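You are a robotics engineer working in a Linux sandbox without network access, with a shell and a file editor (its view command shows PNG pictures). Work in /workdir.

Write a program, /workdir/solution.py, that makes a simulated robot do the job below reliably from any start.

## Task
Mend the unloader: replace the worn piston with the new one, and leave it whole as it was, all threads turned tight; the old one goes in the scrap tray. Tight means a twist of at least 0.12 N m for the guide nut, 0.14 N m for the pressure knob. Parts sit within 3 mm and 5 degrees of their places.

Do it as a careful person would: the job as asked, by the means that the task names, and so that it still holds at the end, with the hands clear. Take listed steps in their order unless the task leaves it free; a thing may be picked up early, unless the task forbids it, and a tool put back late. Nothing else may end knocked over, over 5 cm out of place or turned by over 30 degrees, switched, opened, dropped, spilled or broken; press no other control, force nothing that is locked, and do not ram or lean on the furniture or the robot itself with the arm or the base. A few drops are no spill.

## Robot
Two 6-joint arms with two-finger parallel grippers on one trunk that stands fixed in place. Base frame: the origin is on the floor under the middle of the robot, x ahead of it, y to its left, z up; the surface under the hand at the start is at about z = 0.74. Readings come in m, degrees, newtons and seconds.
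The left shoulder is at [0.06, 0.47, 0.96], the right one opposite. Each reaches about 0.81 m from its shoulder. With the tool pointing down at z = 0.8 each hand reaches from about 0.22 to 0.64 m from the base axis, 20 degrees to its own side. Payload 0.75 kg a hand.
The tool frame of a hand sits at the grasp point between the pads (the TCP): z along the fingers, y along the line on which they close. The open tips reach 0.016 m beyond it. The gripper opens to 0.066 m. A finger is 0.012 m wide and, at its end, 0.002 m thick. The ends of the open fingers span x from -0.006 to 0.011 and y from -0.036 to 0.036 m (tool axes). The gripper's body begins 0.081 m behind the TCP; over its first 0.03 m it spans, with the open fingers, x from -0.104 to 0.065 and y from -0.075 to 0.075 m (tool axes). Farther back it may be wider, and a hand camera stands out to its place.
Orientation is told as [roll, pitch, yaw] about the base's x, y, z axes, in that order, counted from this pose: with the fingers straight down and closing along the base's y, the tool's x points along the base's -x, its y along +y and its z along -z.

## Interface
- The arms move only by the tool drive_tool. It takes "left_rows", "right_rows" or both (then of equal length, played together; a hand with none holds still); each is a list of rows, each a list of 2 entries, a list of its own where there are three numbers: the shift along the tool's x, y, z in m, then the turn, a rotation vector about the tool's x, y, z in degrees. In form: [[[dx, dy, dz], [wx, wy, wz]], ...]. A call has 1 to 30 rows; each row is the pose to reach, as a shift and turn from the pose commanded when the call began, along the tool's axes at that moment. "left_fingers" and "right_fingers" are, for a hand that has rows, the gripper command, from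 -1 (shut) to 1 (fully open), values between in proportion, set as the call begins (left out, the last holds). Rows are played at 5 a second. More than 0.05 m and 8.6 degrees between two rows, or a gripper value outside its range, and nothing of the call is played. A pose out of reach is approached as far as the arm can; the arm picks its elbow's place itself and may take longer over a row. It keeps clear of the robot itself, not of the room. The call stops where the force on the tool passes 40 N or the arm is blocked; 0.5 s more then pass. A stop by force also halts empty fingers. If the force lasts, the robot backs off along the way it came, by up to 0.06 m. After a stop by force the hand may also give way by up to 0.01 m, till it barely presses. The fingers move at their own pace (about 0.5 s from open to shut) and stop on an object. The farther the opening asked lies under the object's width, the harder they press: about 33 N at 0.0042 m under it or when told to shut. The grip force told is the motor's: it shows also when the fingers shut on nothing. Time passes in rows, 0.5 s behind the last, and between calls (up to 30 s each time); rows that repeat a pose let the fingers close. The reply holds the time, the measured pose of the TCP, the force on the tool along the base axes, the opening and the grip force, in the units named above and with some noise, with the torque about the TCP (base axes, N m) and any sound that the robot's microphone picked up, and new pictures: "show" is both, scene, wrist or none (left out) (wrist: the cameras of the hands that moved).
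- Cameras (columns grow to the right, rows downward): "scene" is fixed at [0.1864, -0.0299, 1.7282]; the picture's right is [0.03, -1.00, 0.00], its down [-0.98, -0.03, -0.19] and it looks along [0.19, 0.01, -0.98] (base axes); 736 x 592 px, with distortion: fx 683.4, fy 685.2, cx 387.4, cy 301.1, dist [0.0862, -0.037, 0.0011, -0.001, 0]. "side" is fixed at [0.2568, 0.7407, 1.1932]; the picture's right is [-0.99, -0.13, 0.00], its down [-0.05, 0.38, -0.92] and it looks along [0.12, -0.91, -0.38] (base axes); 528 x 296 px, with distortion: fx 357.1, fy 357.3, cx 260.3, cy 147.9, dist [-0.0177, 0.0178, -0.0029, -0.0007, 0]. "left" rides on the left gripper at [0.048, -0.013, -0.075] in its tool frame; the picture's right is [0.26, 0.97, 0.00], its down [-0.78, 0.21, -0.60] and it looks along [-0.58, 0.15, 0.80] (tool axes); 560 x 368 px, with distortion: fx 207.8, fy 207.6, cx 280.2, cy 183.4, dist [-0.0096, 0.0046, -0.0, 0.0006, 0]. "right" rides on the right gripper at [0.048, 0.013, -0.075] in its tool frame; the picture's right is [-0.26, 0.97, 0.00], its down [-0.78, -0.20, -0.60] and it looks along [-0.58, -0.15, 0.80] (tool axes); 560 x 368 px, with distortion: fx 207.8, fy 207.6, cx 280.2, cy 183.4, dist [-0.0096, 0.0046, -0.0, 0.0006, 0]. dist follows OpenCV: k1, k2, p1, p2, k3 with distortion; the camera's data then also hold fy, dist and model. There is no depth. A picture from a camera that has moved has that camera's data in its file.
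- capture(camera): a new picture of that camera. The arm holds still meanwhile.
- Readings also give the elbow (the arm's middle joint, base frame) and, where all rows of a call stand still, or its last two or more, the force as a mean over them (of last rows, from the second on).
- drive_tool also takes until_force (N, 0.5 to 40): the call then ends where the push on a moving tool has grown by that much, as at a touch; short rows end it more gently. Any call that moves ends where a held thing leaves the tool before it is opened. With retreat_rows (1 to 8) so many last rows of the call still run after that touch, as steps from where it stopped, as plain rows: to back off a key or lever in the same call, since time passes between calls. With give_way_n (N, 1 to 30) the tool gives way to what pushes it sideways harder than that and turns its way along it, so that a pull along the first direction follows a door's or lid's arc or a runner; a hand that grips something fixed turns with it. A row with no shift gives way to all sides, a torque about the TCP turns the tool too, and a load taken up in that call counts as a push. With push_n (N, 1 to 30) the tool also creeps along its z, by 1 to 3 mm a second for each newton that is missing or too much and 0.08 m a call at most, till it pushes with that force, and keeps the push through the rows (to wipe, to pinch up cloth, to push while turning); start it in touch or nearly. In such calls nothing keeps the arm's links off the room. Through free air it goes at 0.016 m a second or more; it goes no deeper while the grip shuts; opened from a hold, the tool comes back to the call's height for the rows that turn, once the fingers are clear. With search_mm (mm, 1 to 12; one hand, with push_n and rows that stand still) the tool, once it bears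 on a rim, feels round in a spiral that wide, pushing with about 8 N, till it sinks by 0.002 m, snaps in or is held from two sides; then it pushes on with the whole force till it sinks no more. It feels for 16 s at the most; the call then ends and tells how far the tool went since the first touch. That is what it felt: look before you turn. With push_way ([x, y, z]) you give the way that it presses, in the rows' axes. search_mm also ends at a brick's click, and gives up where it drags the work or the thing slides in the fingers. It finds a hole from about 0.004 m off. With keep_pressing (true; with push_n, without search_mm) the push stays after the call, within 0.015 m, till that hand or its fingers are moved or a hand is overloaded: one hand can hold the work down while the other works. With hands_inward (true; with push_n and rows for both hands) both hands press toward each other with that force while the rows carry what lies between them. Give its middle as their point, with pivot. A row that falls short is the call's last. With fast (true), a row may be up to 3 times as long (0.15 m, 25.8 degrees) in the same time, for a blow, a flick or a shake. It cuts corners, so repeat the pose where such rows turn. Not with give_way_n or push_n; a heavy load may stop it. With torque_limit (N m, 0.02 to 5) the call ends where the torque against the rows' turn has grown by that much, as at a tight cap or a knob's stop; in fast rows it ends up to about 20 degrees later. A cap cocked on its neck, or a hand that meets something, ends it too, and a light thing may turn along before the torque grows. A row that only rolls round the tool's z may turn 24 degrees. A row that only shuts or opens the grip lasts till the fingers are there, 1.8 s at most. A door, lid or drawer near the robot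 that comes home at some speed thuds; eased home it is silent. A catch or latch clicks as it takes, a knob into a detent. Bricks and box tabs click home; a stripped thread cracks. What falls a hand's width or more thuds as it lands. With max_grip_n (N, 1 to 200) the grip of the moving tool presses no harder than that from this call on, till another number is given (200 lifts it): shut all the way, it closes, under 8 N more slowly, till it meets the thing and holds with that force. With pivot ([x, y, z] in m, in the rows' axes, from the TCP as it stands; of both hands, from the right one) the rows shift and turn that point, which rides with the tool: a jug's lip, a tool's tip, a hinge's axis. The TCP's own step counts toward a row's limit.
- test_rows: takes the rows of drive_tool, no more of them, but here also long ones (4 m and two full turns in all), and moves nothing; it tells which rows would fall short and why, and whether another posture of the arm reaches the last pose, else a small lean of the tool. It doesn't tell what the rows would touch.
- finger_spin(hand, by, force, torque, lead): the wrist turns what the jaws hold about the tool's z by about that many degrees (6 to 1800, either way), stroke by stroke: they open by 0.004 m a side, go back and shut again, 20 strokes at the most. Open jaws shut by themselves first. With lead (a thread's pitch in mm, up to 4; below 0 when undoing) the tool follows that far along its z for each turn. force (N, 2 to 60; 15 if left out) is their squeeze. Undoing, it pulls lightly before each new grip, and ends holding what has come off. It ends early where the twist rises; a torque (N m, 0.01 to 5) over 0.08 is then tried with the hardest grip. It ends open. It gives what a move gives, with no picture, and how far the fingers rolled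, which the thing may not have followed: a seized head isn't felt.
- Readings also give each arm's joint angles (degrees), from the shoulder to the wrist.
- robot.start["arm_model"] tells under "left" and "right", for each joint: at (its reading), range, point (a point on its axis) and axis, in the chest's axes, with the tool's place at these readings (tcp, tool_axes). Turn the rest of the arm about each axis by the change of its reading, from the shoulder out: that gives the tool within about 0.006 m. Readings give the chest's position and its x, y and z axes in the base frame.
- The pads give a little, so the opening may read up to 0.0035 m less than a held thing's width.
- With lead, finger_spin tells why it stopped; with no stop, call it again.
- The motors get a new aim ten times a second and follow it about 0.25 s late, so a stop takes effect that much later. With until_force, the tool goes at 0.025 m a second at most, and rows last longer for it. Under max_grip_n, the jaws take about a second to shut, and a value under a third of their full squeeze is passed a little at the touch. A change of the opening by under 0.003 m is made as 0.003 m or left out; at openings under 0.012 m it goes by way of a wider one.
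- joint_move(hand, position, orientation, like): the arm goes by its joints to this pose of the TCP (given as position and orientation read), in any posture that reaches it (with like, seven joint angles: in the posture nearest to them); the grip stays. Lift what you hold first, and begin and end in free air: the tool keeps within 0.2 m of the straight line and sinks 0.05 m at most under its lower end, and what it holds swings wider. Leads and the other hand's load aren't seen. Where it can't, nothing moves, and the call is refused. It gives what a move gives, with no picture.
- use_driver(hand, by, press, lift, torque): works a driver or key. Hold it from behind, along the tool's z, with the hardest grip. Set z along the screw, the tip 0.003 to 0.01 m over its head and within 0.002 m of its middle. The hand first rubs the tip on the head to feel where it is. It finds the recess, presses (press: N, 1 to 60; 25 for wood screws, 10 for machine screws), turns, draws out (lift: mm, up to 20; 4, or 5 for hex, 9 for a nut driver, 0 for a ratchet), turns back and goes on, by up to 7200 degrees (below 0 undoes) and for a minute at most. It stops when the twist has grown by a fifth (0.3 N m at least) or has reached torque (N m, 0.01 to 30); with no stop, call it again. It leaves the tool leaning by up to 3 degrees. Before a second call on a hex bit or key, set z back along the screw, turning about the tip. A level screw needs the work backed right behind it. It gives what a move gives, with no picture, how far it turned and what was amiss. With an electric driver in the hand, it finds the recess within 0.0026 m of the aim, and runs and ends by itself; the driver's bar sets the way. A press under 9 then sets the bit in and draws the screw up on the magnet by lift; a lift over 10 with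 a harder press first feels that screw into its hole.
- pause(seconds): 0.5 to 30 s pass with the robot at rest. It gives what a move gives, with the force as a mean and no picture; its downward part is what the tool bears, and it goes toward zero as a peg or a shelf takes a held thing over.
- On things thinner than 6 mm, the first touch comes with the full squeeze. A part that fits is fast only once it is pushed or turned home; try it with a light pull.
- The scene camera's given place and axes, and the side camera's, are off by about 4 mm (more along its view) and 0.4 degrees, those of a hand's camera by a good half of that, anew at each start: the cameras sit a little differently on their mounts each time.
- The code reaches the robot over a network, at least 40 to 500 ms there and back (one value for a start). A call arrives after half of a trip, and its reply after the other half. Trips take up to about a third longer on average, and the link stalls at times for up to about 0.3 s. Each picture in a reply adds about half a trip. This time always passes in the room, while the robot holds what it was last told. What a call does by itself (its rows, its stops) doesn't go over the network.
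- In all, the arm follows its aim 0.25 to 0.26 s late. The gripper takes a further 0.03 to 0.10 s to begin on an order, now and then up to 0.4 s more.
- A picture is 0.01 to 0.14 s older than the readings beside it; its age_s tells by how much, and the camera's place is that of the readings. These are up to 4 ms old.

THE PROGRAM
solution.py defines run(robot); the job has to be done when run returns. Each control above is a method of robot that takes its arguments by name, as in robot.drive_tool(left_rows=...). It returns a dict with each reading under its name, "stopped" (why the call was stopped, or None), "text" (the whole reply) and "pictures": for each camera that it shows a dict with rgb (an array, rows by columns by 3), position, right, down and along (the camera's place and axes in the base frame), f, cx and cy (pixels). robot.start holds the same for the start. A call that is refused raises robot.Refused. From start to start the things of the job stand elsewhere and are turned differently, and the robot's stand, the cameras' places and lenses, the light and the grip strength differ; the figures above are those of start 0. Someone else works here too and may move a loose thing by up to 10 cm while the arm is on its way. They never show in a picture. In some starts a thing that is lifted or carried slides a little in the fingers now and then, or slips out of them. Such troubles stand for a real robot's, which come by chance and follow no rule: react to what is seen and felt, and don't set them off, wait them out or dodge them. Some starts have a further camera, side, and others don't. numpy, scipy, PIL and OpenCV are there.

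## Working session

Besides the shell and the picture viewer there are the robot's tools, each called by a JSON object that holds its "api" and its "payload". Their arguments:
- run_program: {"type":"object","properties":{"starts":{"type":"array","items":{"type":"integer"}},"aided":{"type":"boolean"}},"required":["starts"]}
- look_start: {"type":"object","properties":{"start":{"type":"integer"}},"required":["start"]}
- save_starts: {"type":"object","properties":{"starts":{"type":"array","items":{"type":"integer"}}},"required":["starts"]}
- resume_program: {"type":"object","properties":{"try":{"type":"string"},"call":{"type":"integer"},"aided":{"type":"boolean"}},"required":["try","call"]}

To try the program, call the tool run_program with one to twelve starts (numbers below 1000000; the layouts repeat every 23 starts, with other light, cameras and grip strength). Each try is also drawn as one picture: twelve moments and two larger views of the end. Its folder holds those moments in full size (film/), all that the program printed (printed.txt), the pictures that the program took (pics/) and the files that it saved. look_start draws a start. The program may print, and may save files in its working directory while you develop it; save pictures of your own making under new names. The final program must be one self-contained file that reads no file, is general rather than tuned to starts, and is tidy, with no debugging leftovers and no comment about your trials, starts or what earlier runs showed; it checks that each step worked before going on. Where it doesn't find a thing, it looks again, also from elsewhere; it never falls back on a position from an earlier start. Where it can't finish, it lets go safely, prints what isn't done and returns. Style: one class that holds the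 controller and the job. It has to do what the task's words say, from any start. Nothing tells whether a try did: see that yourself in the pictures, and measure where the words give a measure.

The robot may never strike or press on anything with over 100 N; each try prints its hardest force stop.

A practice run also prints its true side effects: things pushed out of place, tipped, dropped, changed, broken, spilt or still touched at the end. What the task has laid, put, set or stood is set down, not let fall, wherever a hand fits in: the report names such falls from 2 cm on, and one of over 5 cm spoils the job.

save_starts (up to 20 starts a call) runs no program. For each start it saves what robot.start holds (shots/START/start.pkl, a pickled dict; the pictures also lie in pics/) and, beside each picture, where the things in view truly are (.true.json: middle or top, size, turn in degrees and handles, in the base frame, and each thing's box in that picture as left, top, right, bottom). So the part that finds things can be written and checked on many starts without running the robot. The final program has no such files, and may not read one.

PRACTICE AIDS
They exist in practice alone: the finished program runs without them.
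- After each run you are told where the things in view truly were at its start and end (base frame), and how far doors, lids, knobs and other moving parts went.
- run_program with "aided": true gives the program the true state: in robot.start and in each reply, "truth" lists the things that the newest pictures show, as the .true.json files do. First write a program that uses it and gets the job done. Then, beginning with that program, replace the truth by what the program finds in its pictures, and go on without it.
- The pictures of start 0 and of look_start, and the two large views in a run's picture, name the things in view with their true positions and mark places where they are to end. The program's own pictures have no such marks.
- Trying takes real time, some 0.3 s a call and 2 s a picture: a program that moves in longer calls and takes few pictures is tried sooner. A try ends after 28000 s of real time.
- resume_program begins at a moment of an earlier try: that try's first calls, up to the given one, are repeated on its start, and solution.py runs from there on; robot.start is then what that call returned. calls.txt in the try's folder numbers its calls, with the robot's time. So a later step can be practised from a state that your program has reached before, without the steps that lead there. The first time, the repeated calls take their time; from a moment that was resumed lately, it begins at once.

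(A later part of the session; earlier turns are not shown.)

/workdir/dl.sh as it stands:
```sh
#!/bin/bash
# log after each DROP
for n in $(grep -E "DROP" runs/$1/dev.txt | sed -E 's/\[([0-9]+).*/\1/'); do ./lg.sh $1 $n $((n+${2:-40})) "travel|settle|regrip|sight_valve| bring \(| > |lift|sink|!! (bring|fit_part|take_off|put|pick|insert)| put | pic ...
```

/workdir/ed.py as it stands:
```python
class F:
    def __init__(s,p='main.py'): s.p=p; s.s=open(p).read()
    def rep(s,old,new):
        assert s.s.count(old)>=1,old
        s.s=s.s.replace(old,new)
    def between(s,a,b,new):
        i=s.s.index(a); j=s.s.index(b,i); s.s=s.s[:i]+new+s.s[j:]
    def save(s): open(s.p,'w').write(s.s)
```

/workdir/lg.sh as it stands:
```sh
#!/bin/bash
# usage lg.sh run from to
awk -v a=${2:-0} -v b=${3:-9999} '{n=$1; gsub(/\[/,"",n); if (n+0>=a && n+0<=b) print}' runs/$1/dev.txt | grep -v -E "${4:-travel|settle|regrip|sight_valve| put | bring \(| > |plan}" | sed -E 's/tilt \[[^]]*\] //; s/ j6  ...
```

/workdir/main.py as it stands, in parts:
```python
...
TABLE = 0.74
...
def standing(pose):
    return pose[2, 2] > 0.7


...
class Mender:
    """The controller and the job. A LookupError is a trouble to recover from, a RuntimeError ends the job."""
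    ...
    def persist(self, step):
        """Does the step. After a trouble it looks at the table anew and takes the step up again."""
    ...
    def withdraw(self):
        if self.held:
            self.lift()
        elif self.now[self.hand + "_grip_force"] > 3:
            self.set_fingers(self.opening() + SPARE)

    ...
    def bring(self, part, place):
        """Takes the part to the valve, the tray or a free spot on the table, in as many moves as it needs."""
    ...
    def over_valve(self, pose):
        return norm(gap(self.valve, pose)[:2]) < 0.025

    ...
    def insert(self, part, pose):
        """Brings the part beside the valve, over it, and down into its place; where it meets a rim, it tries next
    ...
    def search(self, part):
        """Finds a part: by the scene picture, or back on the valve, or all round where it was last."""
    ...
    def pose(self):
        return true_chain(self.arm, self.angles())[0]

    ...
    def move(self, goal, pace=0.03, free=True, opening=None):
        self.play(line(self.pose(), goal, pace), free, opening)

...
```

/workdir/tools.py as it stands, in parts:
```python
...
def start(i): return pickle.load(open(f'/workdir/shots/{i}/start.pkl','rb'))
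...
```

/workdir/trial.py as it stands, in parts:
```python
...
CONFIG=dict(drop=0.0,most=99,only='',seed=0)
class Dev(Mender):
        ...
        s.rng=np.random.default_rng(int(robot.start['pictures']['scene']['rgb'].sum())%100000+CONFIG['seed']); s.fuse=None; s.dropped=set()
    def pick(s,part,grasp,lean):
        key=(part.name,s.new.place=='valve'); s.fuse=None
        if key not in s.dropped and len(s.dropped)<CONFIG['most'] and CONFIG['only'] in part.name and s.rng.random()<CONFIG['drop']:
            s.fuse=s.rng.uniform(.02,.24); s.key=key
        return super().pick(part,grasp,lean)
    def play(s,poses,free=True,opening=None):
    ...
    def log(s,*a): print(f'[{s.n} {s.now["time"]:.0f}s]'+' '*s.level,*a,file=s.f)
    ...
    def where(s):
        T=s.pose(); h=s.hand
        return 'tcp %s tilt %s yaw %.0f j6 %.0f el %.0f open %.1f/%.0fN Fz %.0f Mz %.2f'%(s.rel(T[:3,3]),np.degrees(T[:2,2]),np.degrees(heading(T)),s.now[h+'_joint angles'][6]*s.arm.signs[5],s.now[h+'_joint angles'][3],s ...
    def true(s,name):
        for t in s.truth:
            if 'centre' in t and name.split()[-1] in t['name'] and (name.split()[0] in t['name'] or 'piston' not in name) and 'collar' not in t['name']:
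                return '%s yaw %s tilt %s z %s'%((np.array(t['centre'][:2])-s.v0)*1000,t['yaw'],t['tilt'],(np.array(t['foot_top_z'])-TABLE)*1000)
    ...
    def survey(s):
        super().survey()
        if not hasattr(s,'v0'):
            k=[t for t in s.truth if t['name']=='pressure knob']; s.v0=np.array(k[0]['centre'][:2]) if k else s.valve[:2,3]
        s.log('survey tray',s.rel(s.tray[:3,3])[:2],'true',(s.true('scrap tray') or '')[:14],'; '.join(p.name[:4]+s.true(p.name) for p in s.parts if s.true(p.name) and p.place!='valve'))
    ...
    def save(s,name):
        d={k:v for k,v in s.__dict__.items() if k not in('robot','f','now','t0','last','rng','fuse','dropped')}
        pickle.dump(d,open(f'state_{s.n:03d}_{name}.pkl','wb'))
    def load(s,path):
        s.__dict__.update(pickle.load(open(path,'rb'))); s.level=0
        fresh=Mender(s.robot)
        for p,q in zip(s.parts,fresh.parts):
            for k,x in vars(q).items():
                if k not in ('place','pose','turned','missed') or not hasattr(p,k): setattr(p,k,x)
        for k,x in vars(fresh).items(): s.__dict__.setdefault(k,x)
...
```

{"api": "run_program", "payload": {"starts": [1,7], "aided": true}}

```text
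start 1: the program crashed; ended at 94 s after 43 calls; force stops 0; side effects: none; picture: runs/029_start1/film.png
truly, at the start (base frame, m): new piston middle [0.401, 0.036, 0.772], turned 138.0 degrees; pressure knob middle [0.44, 0.13, 0.825], turned -90.0 degrees; scrap tray top [0.414, 0.326, 0.744], turned -60.0 degrees; piston collar middle [0.38, -0.035, 0.747], turned -90.0 degrees; brush strip middle [0.41, -0.212, 0.758], turned 0.0 degrees; scrap tray middle [0.414, 0.326, 0.753], turned -60.0 degrees; brush strip middle [0.41, -0.262, 0.758], turned 0.0 degrees; leaflet middle [0.648, 0.09, 0.873], turned -89.0 degrees; brush strip middle [0.41, -0.312, 0.758], turned 0.0 degrees; brush strip middle [0.41, -0.362, 0.758], turned 0.0 degrees
truly, at the end (base frame, m): new piston middle [0.401, 0.036, 0.772], turned 138.0 degrees; pressure knob middle [0.44, 0.13, 0.831], turned 108.0 degrees; scrap tray top [0.414, 0.326, 0.744], turned -60.0 degrees; piston collar middle [0.38, -0.035, 0.747], turned -90.0 degrees; leaflet middle [0.648, 0.09, 0.873], turned -89.0 degrees; scrap tray middle [0.414, 0.326, 0.753], turned -60.0 degrees; brush strip middle [0.41, -0.362, 0.758], turned 0.0 degrees; brush strip middle [0.41, -0.312, 0.758], turned 0.0 degrees; brush strip middle [0.41, -0.212, 0.758], turned 0.0 degrees; brush strip middle [0.41, -0.262, 0.758], turned 0.0 degrees
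Traceback (most recent call last):
  File "/workdir/trial.py", line 107, in run
    try: s.mend()
         ~~~~~~^^
  File "/workdir/main.py", line 727, in mend
    self.persist(steps[0][1])
    ~~~~~~~~~~~~^^^^^^^^^^^^^
  File "/workdir/main.py", line 741, in persist
    return step()
  File "/workdir/main.py", line 720, in <lambda>
    steps.append((f"take off the {part.name}", lambda part=part: self.take_off(part)))
                                                                 ~~~~~~~~~~~~~^^^^^^
  File "/workdir/trial.py", line 90, in g
    try: r=f(s,*a,**k)
           ~^^^^^^^^^^
  File "/workdir/main.py", line 759, in take_off
    self.bring(part, "table")
    ~~~~~~~~~~^^^^^^^^^^^^^^^
  File "/workdir/trial.py", line 90, in g
    try: r=f(s,*a,**k)
           ~^^^^^^^^^^
  File "/workdir/main.py", line 884, in bring
    self.pick(part, move)
    ~~~~~~~~~^^^^^^^^^^^^
  File "/workdir/trial.py", line 90, in g
    try: r=f(s,*a,**k)
           ~^^^^^^^^^^
TypeError: Dev.pick() missing 1 required positional argument: 'lean'

start 7: the program crashed; ended at 114 s after 46 calls; force stops 0; side effects: none; picture: runs/029_start7/film.png
truly, at the start (base frame, m): new piston middle [0.389, 0.147, 0.772], turned -38.0 degrees; pressure knob middle [0.49, 0.08, 0.825], turned -90.0 degrees; scrap tray top [0.419, 0.246, 0.744], turned -89.0 degrees; scrap tray middle [0.419, 0.246, 0.753], turned -89.0 degrees; piston collar middle [0.43, -0.085, 0.747], turned -90.0 degrees; brush strip middle [0.46, -0.262, 0.758], turned 0.0 degrees; brush strip middle [0.46, -0.312, 0.758], turned 0.0 degrees
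truly, at the end (base frame, m): new piston middle [0.389, 0.147, 0.772], turned -38.0 degrees; pressure knob middle [0.49, 0.08, 0.831], turned 110.0 degrees; scrap tray top [0.419, 0.246, 0.744], turned -89.0 degrees; piston collar middle [0.43, -0.085, 0.747], turned -90.0 degrees; scrap tray middle [0.419, 0.246, 0.753], turned -89.0 degrees; leaflet middle [0.7, 0.07, 0.873], turned -75.0 degrees; brush strip middle [0.46, -0.412, 0.758], turned 0.0 degrees; brush strip middle [0.46, -0.262, 0.758], turned 0.0 degrees; brush strip middle [0.46, -0.362, 0.758], turned 0.0 degrees; brush strip middle [0.46, -0.312, 0.758], turned 0.0 degrees
Traceback (most recent call last):
  File "/workdir/trial.py", line 107, in run
    try: s.mend()
         ~~~~~~^^
  File "/workdir/main.py", line 727, in mend
    self.persist(steps[0][1])
    ~~~~~~~~~~~~^^^^^^^^^^^^^
  File "/workdir/main.py", line 741, in persist
    return step()
  File "/workdir/main.py", line 720, in <lambda>
    steps.append((f"take off the {part.name}", lambda part=part: self.take_off(part)))
                                                                 ~~~~~~~~~~~~~^^^^^^
  File "/workdir/trial.py", line 90, in g
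    try: r=f(s,*a,**k)
           ~^^^^^^^^^^
  File "/workdir/main.py", line 759, in take_off
    self.bring(part, "table")
    ~~~~~~~~~~^^^^^^^^^^^^^^^
  File "/workdir/trial.py", line 90, in g
    try: r=f(s,*a,**k)
           ~^^^^^^^^^^
  File "/workdir/main.py", line 884, in bring
    self.pick(part, move)
    ~~~~~~~~~^^^^^^^^^^^^
  File "/workdir/trial.py", line 90, in g
    try: r=f(s,*a,**k)
           ~^^^^^^^^^^
TypeError: Dev.pick() missing 1 required positional argument: 'lean'
```

```bash
cd /workdir; sed -i 's/def pick(s,part,grasp,lean):/def pick(s,part,move):/; s/return super().pick(part,grasp,lean)/return super().pick(part,move)/' trial.py; ls runs/028_start1/state*new* runs/023_start[35]/state*new* runs/026_start7/state*new*; cat > lab.py <<'EOF'
from trial import *
import trial
class Lab(Dev):
    fake=None
    def stack_top(s): return max(super().stack_top(),TABLE+(s.fake or 0))
    def pick(s,part,move):
        fuse=s.fuse; r=Mender.pick(s,part,move); s.log('pick',part.name,s.where()); return r
    def sink(s,tool):
        if s.fuse is not None and s.over_valve(s.pose()):
            s.fuse=-1; s.move(s.pose())
        return super().sink(tool)
def lab(robot,state,names,seed=0):
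    s=Lab(robot); s.load(state); s.rng=np.random.default_rng(seed); s.key=None; res=[]
    s.survey(); dead=set()
    for name in names.split():
        part=getattr(s,name)
        if name in dead: continue
        s.fake={'new':0,'nut':.104,'spring':.104,'knob':.111}[name]; s.fuse=s.rng.uniform(.03,.26); s.save('lab_'+name)
        try: s.bring(part,'valve')
        except LookupError as e: pass
        except RuntimeError as e: s.log('LAB pre',e); dead.add(name); continue
        s.fuse=None; s.fake=None; n=s.n
        try:
            s.withdraw(); s.survey(); t=s.true(part.name); s.save('lost_'+name)
            s.persist(lambda: s.search(part) if part.place=='lost' else 0)
            if not standing(part.pose) or part.place=='valve' or part.pose[2,3]>TABLE+.002: s.persist(lambda: s.bring(part,'table'))
            s.survey(); res.append('%s from %s -> %s calls %d'%(name,t,s.true(part.name),s.n-n))
        except RuntimeError as e:
            res.append('%s from %s FAILED %s'%(name,t,e)); dead.add(name)
            if s.held: break
        s.log('LAB',res[-1])
    print('\n'.join(res))
EOF
cat > solution.py <<'EOF'
import sys,glob
sys.path.insert(0,'/workdir')
import lab
def run(robot): lab.lab(robot,glob.glob('/workdir/runs/028_start1/state*fit_part_newpiston*')[-1 if 0 else 0] if 0 else sorted(glob.glob('/workdir/runs/028_start1/state*fit_part_newpiston*'))[0],'nut spring knob new nut spring knob new',1)
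EOF
```

```text
runs/023_start3/state_137_fit_part_newpiston.pkl
runs/023_start5/state_147_fit_part_newpiston.pkl
runs/026_start7/state_121_fit_part_newpiston.pkl
runs/028_start1/state_120_fit_part_newpiston.pkl
runs/028_start1/state_154_fit_part_newpiston.pkl
```

{"api": "resume_program", "payload": {"try": "028_start1", "call": 120, "aided": true}}

```text
start 1: the program crashed; ended at 230 s after 0 calls; force stops 0; side effects: none; picture: runs/030_start1/film.png
truly, at the start (base frame, m): new piston middle [0.401, 0.036, 0.772], turned 138.0 degrees; pressure knob middle [0.44, 0.13, 0.825], turned -90.0 degrees; scrap tray top [0.414, 0.326, 0.744], turned -60.0 degrees; piston collar middle [0.38, -0.035, 0.747], turned -90.0 degrees; brush strip middle [0.41, -0.212, 0.758], turned 0.0 degrees; scrap tray middle [0.414, 0.326, 0.753], turned -60.0 degrees; brush strip middle [0.41, -0.262, 0.758], turned 0.0 degrees; leaflet middle [0.648, 0.09, 0.873], turned -89.0 degrees; brush strip middle [0.41, -0.312, 0.758], turned 0.0 degrees; brush strip middle [0.41, -0.362, 0.758], turned 0.0 degrees
truly, at the end (base frame, m): new piston middle [0.401, 0.036, 0.772], turned 138.0 degrees; valve spring middle [0.325, 0.205, 0.756], turned -93.0 degrees; guide nut middle [0.327, 0.039, 0.748], turned 31.0 degrees; pressure knob middle [0.315, 0.125, 0.773], turned 104.0 degrees; scrap tray top [0.414, 0.326, 0.744], turned -60.0 degrees; scrap tray middle [0.414, 0.326, 0.753], turned -60.0 degrees; brush strip middle [0.41, -0.362, 0.758], turned 0.0 degrees; leaflet middle [0.648, 0.09, 0.873], turned -89.0 degrees; brush strip middle [0.41, -0.312, 0.758], turned 0.0 degrees; brush strip middle [0.41, -0.262, 0.758], turned 0.0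 degrees; piston collar middle [0.38, -0.035, 0.747], turned -90.0 degrees; brush strip middle [0.41, -0.212, 0.758], turned 0.0 degrees
Traceback (most recent call last):
  File "solution.py", line 4, in run
    def run(robot): lab.lab(robot,glob.glob('/workdir/runs/028_start1/state*fit_part_newpiston*')[-1 if 0 else 0] if 0 else sorted(glob.glob('/workdir/runs/028_start1/state*fit_part_newpiston*'))[0],'nut spring knob new nut spring knob new',1)
                    ~~~~~~~^^^^^^^^^^^^^^^^^^^^^^^^^^^^^^^^^^^^^^^^^^^^^^^^^^^^^^^^^^^^^^^^^^^^^^^^^^^^^^^^^^^^^^^^^^^^^^^^^^^^^^^^^^^^^^^^^^^^^^^^^^^^^^^^^^^^^^^^^^^^^^^^^^^^^^^^^^^^^^^^^^^^^^^^^^^^^^^^^^^^^^^^^^^^^^^^^^^^^^^^^^^^^^^^^^^^^^^^
  File "/workdir/lab.py", line 13, in lab
    s=Lab(robot); s.load(state); s.rng=np.random.default_rng(seed); s.key=None; res=[]
  File "/workdir/trial.py", line 26, in __init__
    s.rng=np.random.default_rng(int(robot.start['pictures']['scene']['rgb'].sum())%100000+CONFIG['seed']); s.fuse=None; s.dropped=set()
                                    ~~~~~~~~~~~~~~~~~~~~~~~^^^^^^^^^
KeyError: 'scene'
```

```bash
cd /workdir; python - <<'EOF'
from ed import F
f=F('trial.py')
f.rep("s.rng=np.random.default_rng(int(robot.start['pictures']['scene']['rgb'].sum())%100000+CONFIG['seed'])","s.rng=np.random.default_rng(int(np.abs(robot.start['left_position']).sum()*1e4)+CONFIG['seed']); robot.start.setdefault('pictures',{}); [robot.start['pictures'].setdefault(k,None) for k in ('scene','left','right')]")
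f.save()
EOF
cat > mklab.sh <<'EOF'
#!/bin/bash
cat > /workdir/solution.py <<EOT
import sys
sys.path.insert(0,'/workdir')
import lab
def run(robot):
    lab.lab(robot,'/workdir/runs/$1','$2',$3)
EOT
EOF
chmod +x mklab.sh; ./mklab.sh 028_start1/state_120_fit_part_newpiston.pkl "nut spring knob new nut spring knob new" 1
```

```text
(no output)
```

{"api": "resume_program", "payload": {"try": "028_start1", "call": 120, "aided": true}}

```text
start 1: the program ran to its end; ended at 1399 s after 609 calls; force stops 0; side effects: ul guide on the floor; picture: runs/031_start1/film.png
truly, at the start (base frame, m): new piston middle [0.401, 0.036, 0.772], turned 138.0 degrees; pressure knob middle [0.44, 0.13, 0.825], turned -90.0 degrees; scrap tray top [0.414, 0.326, 0.744], turned -60.0 degrees; piston collar middle [0.38, -0.035, 0.747], turned -90.0 degrees; brush strip middle [0.41, -0.212, 0.758], turned 0.0 degrees; scrap tray middle [0.414, 0.326, 0.753], turned -60.0 degrees; brush strip middle [0.41, -0.262, 0.758], turned 0.0 degrees; leaflet middle [0.648, 0.09, 0.873], turned -89.0 degrees; brush strip middle [0.41, -0.312, 0.758], turned 0.0 degrees; brush strip middle [0.41, -0.362, 0.758], turned 0.0 degrees
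truly, at the end (base frame, m): new piston middle [0.338, 0.12, 0.748], turned 1.0 degrees; valve spring middle [0.315, 0.216, 0.756], turned -112.0 degrees; guide nut middle [0.057, -0.833, 0.009], turned 8.0 degrees; pressure knob middle [0.301, 0.018, 0.773], turned 153.0 degrees; worn piston middle [0.412, 0.327, 0.776], turned -71.0 degrees; scrap tray top [0.414, 0.326, 0.744], turned -60.0 degrees; brush strip middle [0.41, -0.362, 0.758], turned 0.0 degrees; brush strip middle [0.41, -0.312, 0.758], turned 0.0 degrees; scrap tray middle [0.414, 0.326, 0.753], turned -60.0 degrees; brush strip middle [0.41, -0.262, 0.758], turned 0.0 degrees; brush strip middle [0.41, -0.212, 0.758], turned 0.0 degrees
Trouble: the guide nut is not to be found.
Trouble: the guide nut is not to be found.
Trouble: the fingers did not shut on the spring.
Trouble: something is in the way of the pressure knob.
Trouble: the new piston is not where it was.
Trouble: the new piston is not where it was.
Trouble: the fingers did not shut on the spring.
nut from [-383. -963.] yaw 8.0 tilt 180 z [-740. -723.] FAILED the guide nut is not to be found
spring from [ 0. -2.] yaw -90.0 tilt 0 z [66. 98.] -> [-115.   83.] yaw 71.0 tilt 180 z [ 0. 32.] calls 58
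knob from [-121.  -51.] yaw 157.0 tilt 90 z [-8. 49.] -> [-124.   -7.] yaw 180.0 tilt 0 z [ 0. 66.] calls 37
new from [-102.  -10.] yaw 1.0 tilt 95 z [-6. 21.] FAILED no hand can take the new piston to the table
spring from [-7.  6.] yaw 74.0 tilt 180 z [66. 98.] -> [-125.   86.] yaw -112.0 tilt 180 z [ 0. 32.] calls 55
knob from [-231.   29.] yaw -102.0 tilt 89 z [-5. 46.] -> [-139. -112.] yaw 153.0 tilt 0 z [ 0. 66.] calls 25
```

```bash
cd /workdir; grep -E "DROP|LAB" runs/031_start1/dev.txt | cut -c1-120; ./dl.sh 031_start1 14 | head -12; a=$(grep -E "DROP" runs/031_start1/dev.txt | sed -n 2p | sed -E 's/\[([0-9]+).*/\1/'); ./lg.sh 031_start1 $a $((a+175)) "travel|settle|regrip|sight_valve| bring \(| > |lift|!! (bring|fit_part|take_off|put|pick|insert)| put | pick |survey" 160
```

```text
[133 255s]     ## DROP guide nut foot [-55.9 -43.9  95.4]
[406 809s] LAB nut from [-383. -963.] yaw 8.0 tilt 180 z [-740. -723.] FAILED the guide nut is not to be found
[426 839s]    ## DROP spring foot [ -0.1  -0.6 109.9]
[486 950s] LAB spring from [ 0. -2.] yaw -90.0 tilt 0 z [66. 98.] -> [-115.   83.] yaw 71.0 tilt 180 z [ 0. 32.] calls 5
[498 971s]     ## DROP pressure knob foot [-104.5   -3.5   74.7]
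[537 1046s] LAB knob from [-121.  -51.] yaw 157.0 tilt 90 z [-8. 49.] -> [-124.   -7.] yaw 180.0 tilt 0 z [ 0. 66.] call
[549 1067s]     ## DROP new piston foot [-20.  -41.9  74. ]
[620 1209s] LAB new from [-102.  -10.] yaw 1.0 tilt 95 z [-6. 21.] FAILED no hand can take the new piston to the table
[635 1230s]     ## DROP spring foot [ -8.7   7.2 116. ]
[692 1330s] LAB spring from [-7.  6.] yaw 74.0 tilt 180 z [66. 98.] -> [-125.   86.] yaw -112.0 tilt 180 z [ 0. 32.] cal
[702 1348s]     ## DROP pressure knob foot [-54.6   2.1 113.7]
[729 1399s] LAB knob from [-231.   29.] yaw -102.0 tilt 89 z [-5. 46.] -> [-139. -112.] yaw 153.0 tilt 0 z [ 0. 66.] cal
[133 255s] ## DROP guide nut foot [-55.9 -43.9 95.4]
[134 255s] >> drive_tool heard: thud
[135 256s] >> drive_tool heard: thud
[138 263s] survey tray [-25.9 197. ] true [-26. 196.] ya pres[-125. -5.] yaw 104.0 tilt 0 z [ 0. 66.]; spri[-115. 75.] yaw -93.0 tilt 0 z [ 0. 32.]; guid[-383. -963.] yaw
[142 270s] examine (4) = False est [-57.4 -43.9 93.3] yaw -46 tilt 6.4 true [-383. -963.] yaw 8.0 tilt 180 z [-740. -723.]
[146 277s] examine (4) = False est [-57.4 -43.9 93.3] yaw -46 tilt 6.4 true [-383. -963.] yaw 8.0 tilt 180 z [-740. -723.]

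[426 839s] ## DROP spring foot [ -0.1 -0.6 109.9]
[431 847s] survey tray [-25.9 196.9] true [-26. 196.] ya pres[-125. -5.] yaw 104.0 tilt 0 z [ 0. 66.]; spri[ 0. -2.] yaw -90.0 tilt 0 z [66. 98.]; guid[-383. -963.] yaw 8
[435 856s] examine (4) = False est [ 0.4 -0.2 109.8] yaw -42 tilt 0.0 true [ 24. -118.] yaw -25.0 tilt 90 z [-1. 23.]
[439 863s] examine (4) = False est [ 0.4 -0.2 109.8] yaw -42 tilt 0.0 true [ 18. -115.] yaw -25.0 tilt 90 z [-4. 26.]
[439 863s] plan (0) = left lean 0>0 yaw -42 table [322. 210. 740.] tcp [-54.7 1.8 100.8] yaw 7 open 65.9/0N Fz 1
[426 839s] ## DROP spring foot [ -0.1 -0.6 109.9]
[435 856s] examine (4) = False est [ 0.4 -0.2 109.8] yaw -42 tilt 0.0 true [ 24. -118.] yaw -25.0 tilt 90 z [-1. 23.]
[439 863s] examine (4) = False est [ 0.4 -0.2 109.8] yaw -42 tilt 0.0 true [ 18. -115.] yaw -25.0 tilt 90 z [-4. 26.]
[439 863s] search (8) est [ 0. 0. 79.] yaw -42 tilt 0.0 true [ 18. -115.] yaw -25.0 tilt 90 z [-4. 26.]
[439 863s] plan (0) = left lean 0>0 yaw -42 table [322. 210. 740.] tcp [-54.7 1.8 100.8] yaw 7 open 65.9/0N Fz 1
[447 882s] examine (2) = True est [ 25.2 -102.2 7.3] yaw -113 tilt 87.6 true [ 18. -115.] yaw -25.0 tilt 90 z [-4. 26.]
[447 882s] search (2) est [ 25.2 -102.2 7.3] yaw -113 tilt 87.6 true [ 18. -115.] yaw -25.0 tilt 90 z [-4. 26.]
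[447 882s] plan (0) = left lean 20>20 yaw -114 table [341.5 36.1 750.2] tcp [ -2.6 -82.7 91. ] yaw -49 open 65.9/0N Fz -2
[450 889s] locate (1) est [ 23.7 -102.7 7.3] yaw -115 tilt 88.4 true [ 18. -115.] yaw -25.0 tilt 90 z [-4. 26.]
[450 889s] plan (0) = left lean 20>20 yaw -116 table [341.5 36.1 750.2] tcp [ 18.9 -116.7 48.7] yaw -114 open 35.0/0N Fz -0
[454 894s] check_hold (1) = fit n43 0.73 x[ 0.9 -0.7 -0.2 0. -0. -0. ] est [ 23.7 -102.5 6.3] yaw -116 tilt 88.4 true [ 19. -116.] yaw -26.0 tilt 90 z [-5. 25.]
[456 896s] check_hold (1) = fit n46 0.79 x[-0. 0. -0.1 -0. -0.1 -0. ] est [ 22.6 -101.1 33.6] yaw -115 tilt 88.6 true [ 17. -114.] yaw -25.0 tilt 90 z [22. 53.]
[458 898s] check_hold (1) = fit n45 0.78 x[ 0. -0. 0. 0. -0. -0.] est [ 23.8 -102.6 40. ] yaw -115 tilt 88.2 true [ 19. -116.] yaw -26.0 tilt 90 z [29. 59.]
[462 905s] check_hold (1) = fit n46 0.79 x[ 0. 0.1 0. -0.1 -0.1 0. ] est [-103.6 -87.3 56.7] yaw -139 tilt 90.0 true [-114. -98.] yaw -47.0 tilt 88 z [44. 75.]
[464 910s] sink (1) = 0.0004 tcp [-116.3 -99.8 22.4] yaw -139 open 19.9/14N Fz -1
[465 910s] plan (0) = left lean 42>48 yaw -139 table [324. 208. 740.] tcp [-116.1 -100. 22.4] yaw -139 open 35.0/0N Fz -0
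[469 919s] locate (1) est [-108.1 -86. 8.9] yaw -137 tilt 92.5 true [-120. -96.] yaw -47.0 tilt 90 z [-3. 23.]
[469 919s] plan (0) = left lean 42>48 yaw -137 table [324. 208. 740.] tcp [-122.6 -102.5 48.9] yaw -139 open 35.0/0N Fz 0
[474 925s] check_hold (1) = fit n37 0.63 x[-4.6 -0.2 -0.2 -0. -0. 0. ] est [-108.3 -85.8 13.5] yaw -138 tilt 92.5 true [-120. -97.] yaw -47.0 tilt 90 z [-3. 23.
[476 927s] check_hold (1) = fit n39 0.65 x[-0.5 -0. 0.1 -0. -0.4 -0. ] est [-109.1 -84.8 38.9] yaw -138 tilt 92.1 true [-120. -96.] yaw -48.0 tilt 90 z [22. 48.
[480 938s] check_hold (1) = fit n39 0.65 x[-0.2 -0.2 0.4 0. -0.2 0. ] est [-121.6 83.8 45.7] yaw -4 tilt 0.2 true [-116. 84.] yaw 72.0 tilt 178 z [46. 79.]
[482 943s] sink (1) = 0.0004 tcp [-121.6 84.3 23.6] yaw -5 open 19.9/15N Fz 4
[486 950s] LAB spring from [ 0. -2.] yaw -90.0 tilt 0 z [66. 98.] -> [-115. 83.] yaw 71.0 tilt 180 z [ 0. 32.] calls 58
[486 950s] plan (0) = left lean 0>0 yaw -53 valve [446. 123.9 798. ] tcp [-167.8 295.7 307.4] yaw -0 open 35.0/0N Fz -1
[488 956s] locate (1) est [-125.3 -5.8 0. ] yaw -53 tilt 0.0 true [-125. -5.] yaw 104.0 tilt 0 z [ 0. 66.]
[488 956s] plan (0) = left lean 0>0 yaw -53 valve [446. 123.9 798. ] tcp [-123.5 -1.1 94.3] yaw -53 open 54.9/0N Fz -2
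[494 964s] check_hold (1) = fit n106 0.85 x[-1.7 -0.4 -0.2 0. -0. 0. ] est [-126.6 -4.6 -0.2] yaw -54 tilt 0.1 true [-126. -6.] yaw 104.0 tilt 0 z [ 0. 66.]
[496 967s] check_hold (1) = fit n112 0.88 x[-0. -0. 0. 0.1 -0. 0. ] est [-127.3 -3.6 27.4] yaw -54 tilt 0.5 true [-126. -5.] yaw 104.0 tilt 0 z [28. 94.]
[498 971s] ## DROP pressure knob foot [-104.5 -3.5 74.7]
[505 984s] examine (2) = True est [-108.5 -20.5 20.6] yaw -113 tilt 88.5 true [-121. -51.] yaw 157.0 tilt 90 z [-8. 49.]
[505 984s] search (2) est [-108.5 -20.5 20.6] yaw -113 tilt 88.5 true [-121. -51.] yaw 157.0 tilt 90 z [-8. 49.]
[505 984s] plan (0) = left lean 42>48 yaw -113 table [266. 160. 740.] tcp [-134.8 2.6 96.8] yaw -54 open 65.5/0N Fz -1
[508 990s] locate (1) est [-108.8 -22.3 18.6] yaw -111 tilt 87.6 true [-121. -51.] yaw 157.0 tilt 90 z [-8. 49.]
[508 990s] plan (0) = left lean 42>48 yaw -113 table [266. 160. 740.] tcp [-127.4 -61.2 72.7] yaw -113 open 56.6/0N Fz 1
[515 1000s] check_hold (1) = fit n108 0.62 x[-2.5 -0.6 -0.7 0. 0. -0. ] est [-109. -21.3 21. ] yaw -113 tilt 87.6 true [-121. -51.] yaw 158.0 tilt 90 z [-8. 49.
[517 1003s] check_hold (1) = fit n139 0.80 x[ 1.4 -0. -1.5 -0.1 0.4 0. ] est [-108.9 -18.9 47.7] yaw -113 tilt 88.1 true [-121. -50.] yaw 158.0 tilt 90 z [20. 7
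[521 1014s] check_hold (1) = fit n156 0.90 x[ 0.2 0.2 0.1 0. 0.5 -0. ] est [-181.5 37.2 42.6] yaw -77 tilt 0.9 true [-179. 34.] yaw 137.0 tilt 2 z [ 43. 111.]
[523 1016s] >> drive_tool left hand out of reach, approached as far as the arm can: row 1 (row 1: the arm would meet the robot's body; short by 0.004 m and 0.0 
[523 1017s] sink (1) = 0.0121 tcp [-180.2 40.5 59.2] yaw -76 open 39.9/30N Fz 3
[525 1019s] check_hold (1) = fit n157 0.89 x[-0. 0. -0.1 -0.1 0.5 -0. ] est [-176.7 34.6 40.1] yaw -76 tilt 0.4 true [-175. 32.] yaw 138.0 tilt 1 z [ 41. 108.]
[528 1026s] plan (0) = left lean 42>48 yaw -113 table [320. 118. 740.] tcp [-166.2 295.8 308.6] yaw -0 open 39.9/30N Fz -2
[531 1033s] check_hold (1) = fit n134 0.77 x[ 0.3 -0.2 -0.1 -0.2 0.1 0. ] est [-125.7 -6.1 44.9] yaw -34 tilt 0.3 true [-123. -7.] yaw -180.0 tilt 1 z [ 46. 113
[533 1038s] sink (1) = -0.0006 tcp [-130.5 -3.6 46.6] yaw -34 open 39.9/30N Fz 1
[537 1046s] LAB knob from [-121. -51.] yaw 157.0 tilt 90 z [-8. 49.] -> [-124. -7.] yaw 180.0 tilt 0 z [ 0. 66.] calls 37
[537 1046s] plan (0) = left lean 0>0 yaw -52 valve [446. 123.9 780. ] tcp [-166.8 296.1 306.4] yaw -0 open 55.9/0N Fz -2
[539 1052s] locate (1) est [-39.8 -94. -0. ] yaw 0 tilt 0.0 true [-39. -94.] yaw 138.0 tilt 0 z [ 0. 64.]
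[539 1052s] plan (0) = left lean 0>0 yaw -52 valve [446. 123.9 780. ] tcp [-37.7 -90.3 88.4] yaw -52 open 24.9/0N Fz 0
[545 1060s] check_hold (1) = fit n32 0.50 x[-0.8 -0.1 -0. 0. -0. 0. ] est [-40.8 -93.7 -0. ] yaw -52 tilt 0.2 true [-40. -95.] yaw 138.0 tilt 0 z [ 0. 64.]
[547 1062s] check_hold (1) = fit n43 0.68 x[ 0.6 -0.1 -1.5 0.2 -0.3 0. ] est [-40.8 -94.1 27.6] yaw -52 tilt 0.3 true [-40. -94.] yaw 138.0 tilt 0 z [29. 93.]
[549 1067s] ## DROP new piston foot [-20. -41.9 74. ]
[558 1084s] examine (4) = False est [-21. -42.4 74.3] yaw -43 tilt 3.5 true [-102. -10.] yaw 1.0 tilt 95 z [-6. 21.]
[562 1091s] examine (4) = False est [-21. -42.4 74.3] yaw -43 tilt 3.5 true [-102. -10.] yaw 1.0 tilt 95 z [-6. 21.]
[566 1099s] examine (4) = False est [-21. -42.4 74.3] yaw -43 tilt 3.5 true [-102. -10.] yaw 1.0 tilt 95 z [-6. 21.]
[570 1107s] examine (4) = False est [-21. -42.4 74.3] yaw -43 tilt 3.5 true [-102. -10.] yaw 1.0 tilt 95 z [-6. 21.]
[574 1114s] examine (4) = False est [-21. -42.4 74.3] yaw -43 tilt 3.5 true [-102. -10.] yaw 1.0 tilt 95 z [-6. 21.]
[578 1122s] examine (4) = False est [-21. -42.4 74.3] yaw -43 tilt 3.5 true [-102. -10.] yaw 1.0 tilt 95 z [-6. 21.]
[582 1131s] examine (4) = True est [-17.5 15.4 8. ] yaw 0 tilt 0.0 true [-102. -10.] yaw 1.0 tilt 95 z [-6. 21.]
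[582 1131s] search (28) est [-17.5 15.4 8. ] yaw 0 tilt 0.0 true [-102. -10.] yaw 1.0 tilt 95 z [-6. 21.]
[582 1131s] plan (0) = left lean 0>0 yaw -42 table [328. 22. 740.] tcp [-85.1 6.3 101.4] yaw 5 open 65.5/0N Fz 0
[584 1135s] !! locate LookupError('the new piston is not where it was') tcp [-18.2 16.8 102.5] yaw -42 open 25.6/0N Fz 0
[590 1149s] examine (4) = False est [-17.5 15.4 8. ] yaw 0 tilt 0.0 true [-102. -10.] yaw 1.0 tilt 95 z [-6. 21.]
[594 1156s] examine (4) = False est [-17.5 15.4 8. ] yaw 0 tilt 0.0 true [-102. -10.] yaw 1.0 tilt 95 z [-6. 21.]
[598 1164s] examine (4) = False est [-17.5 15.4 8. ] yaw 0 tilt 0.0 true [-102. -10.] yaw 1.0 tilt 95 z [-6. 21.]
```

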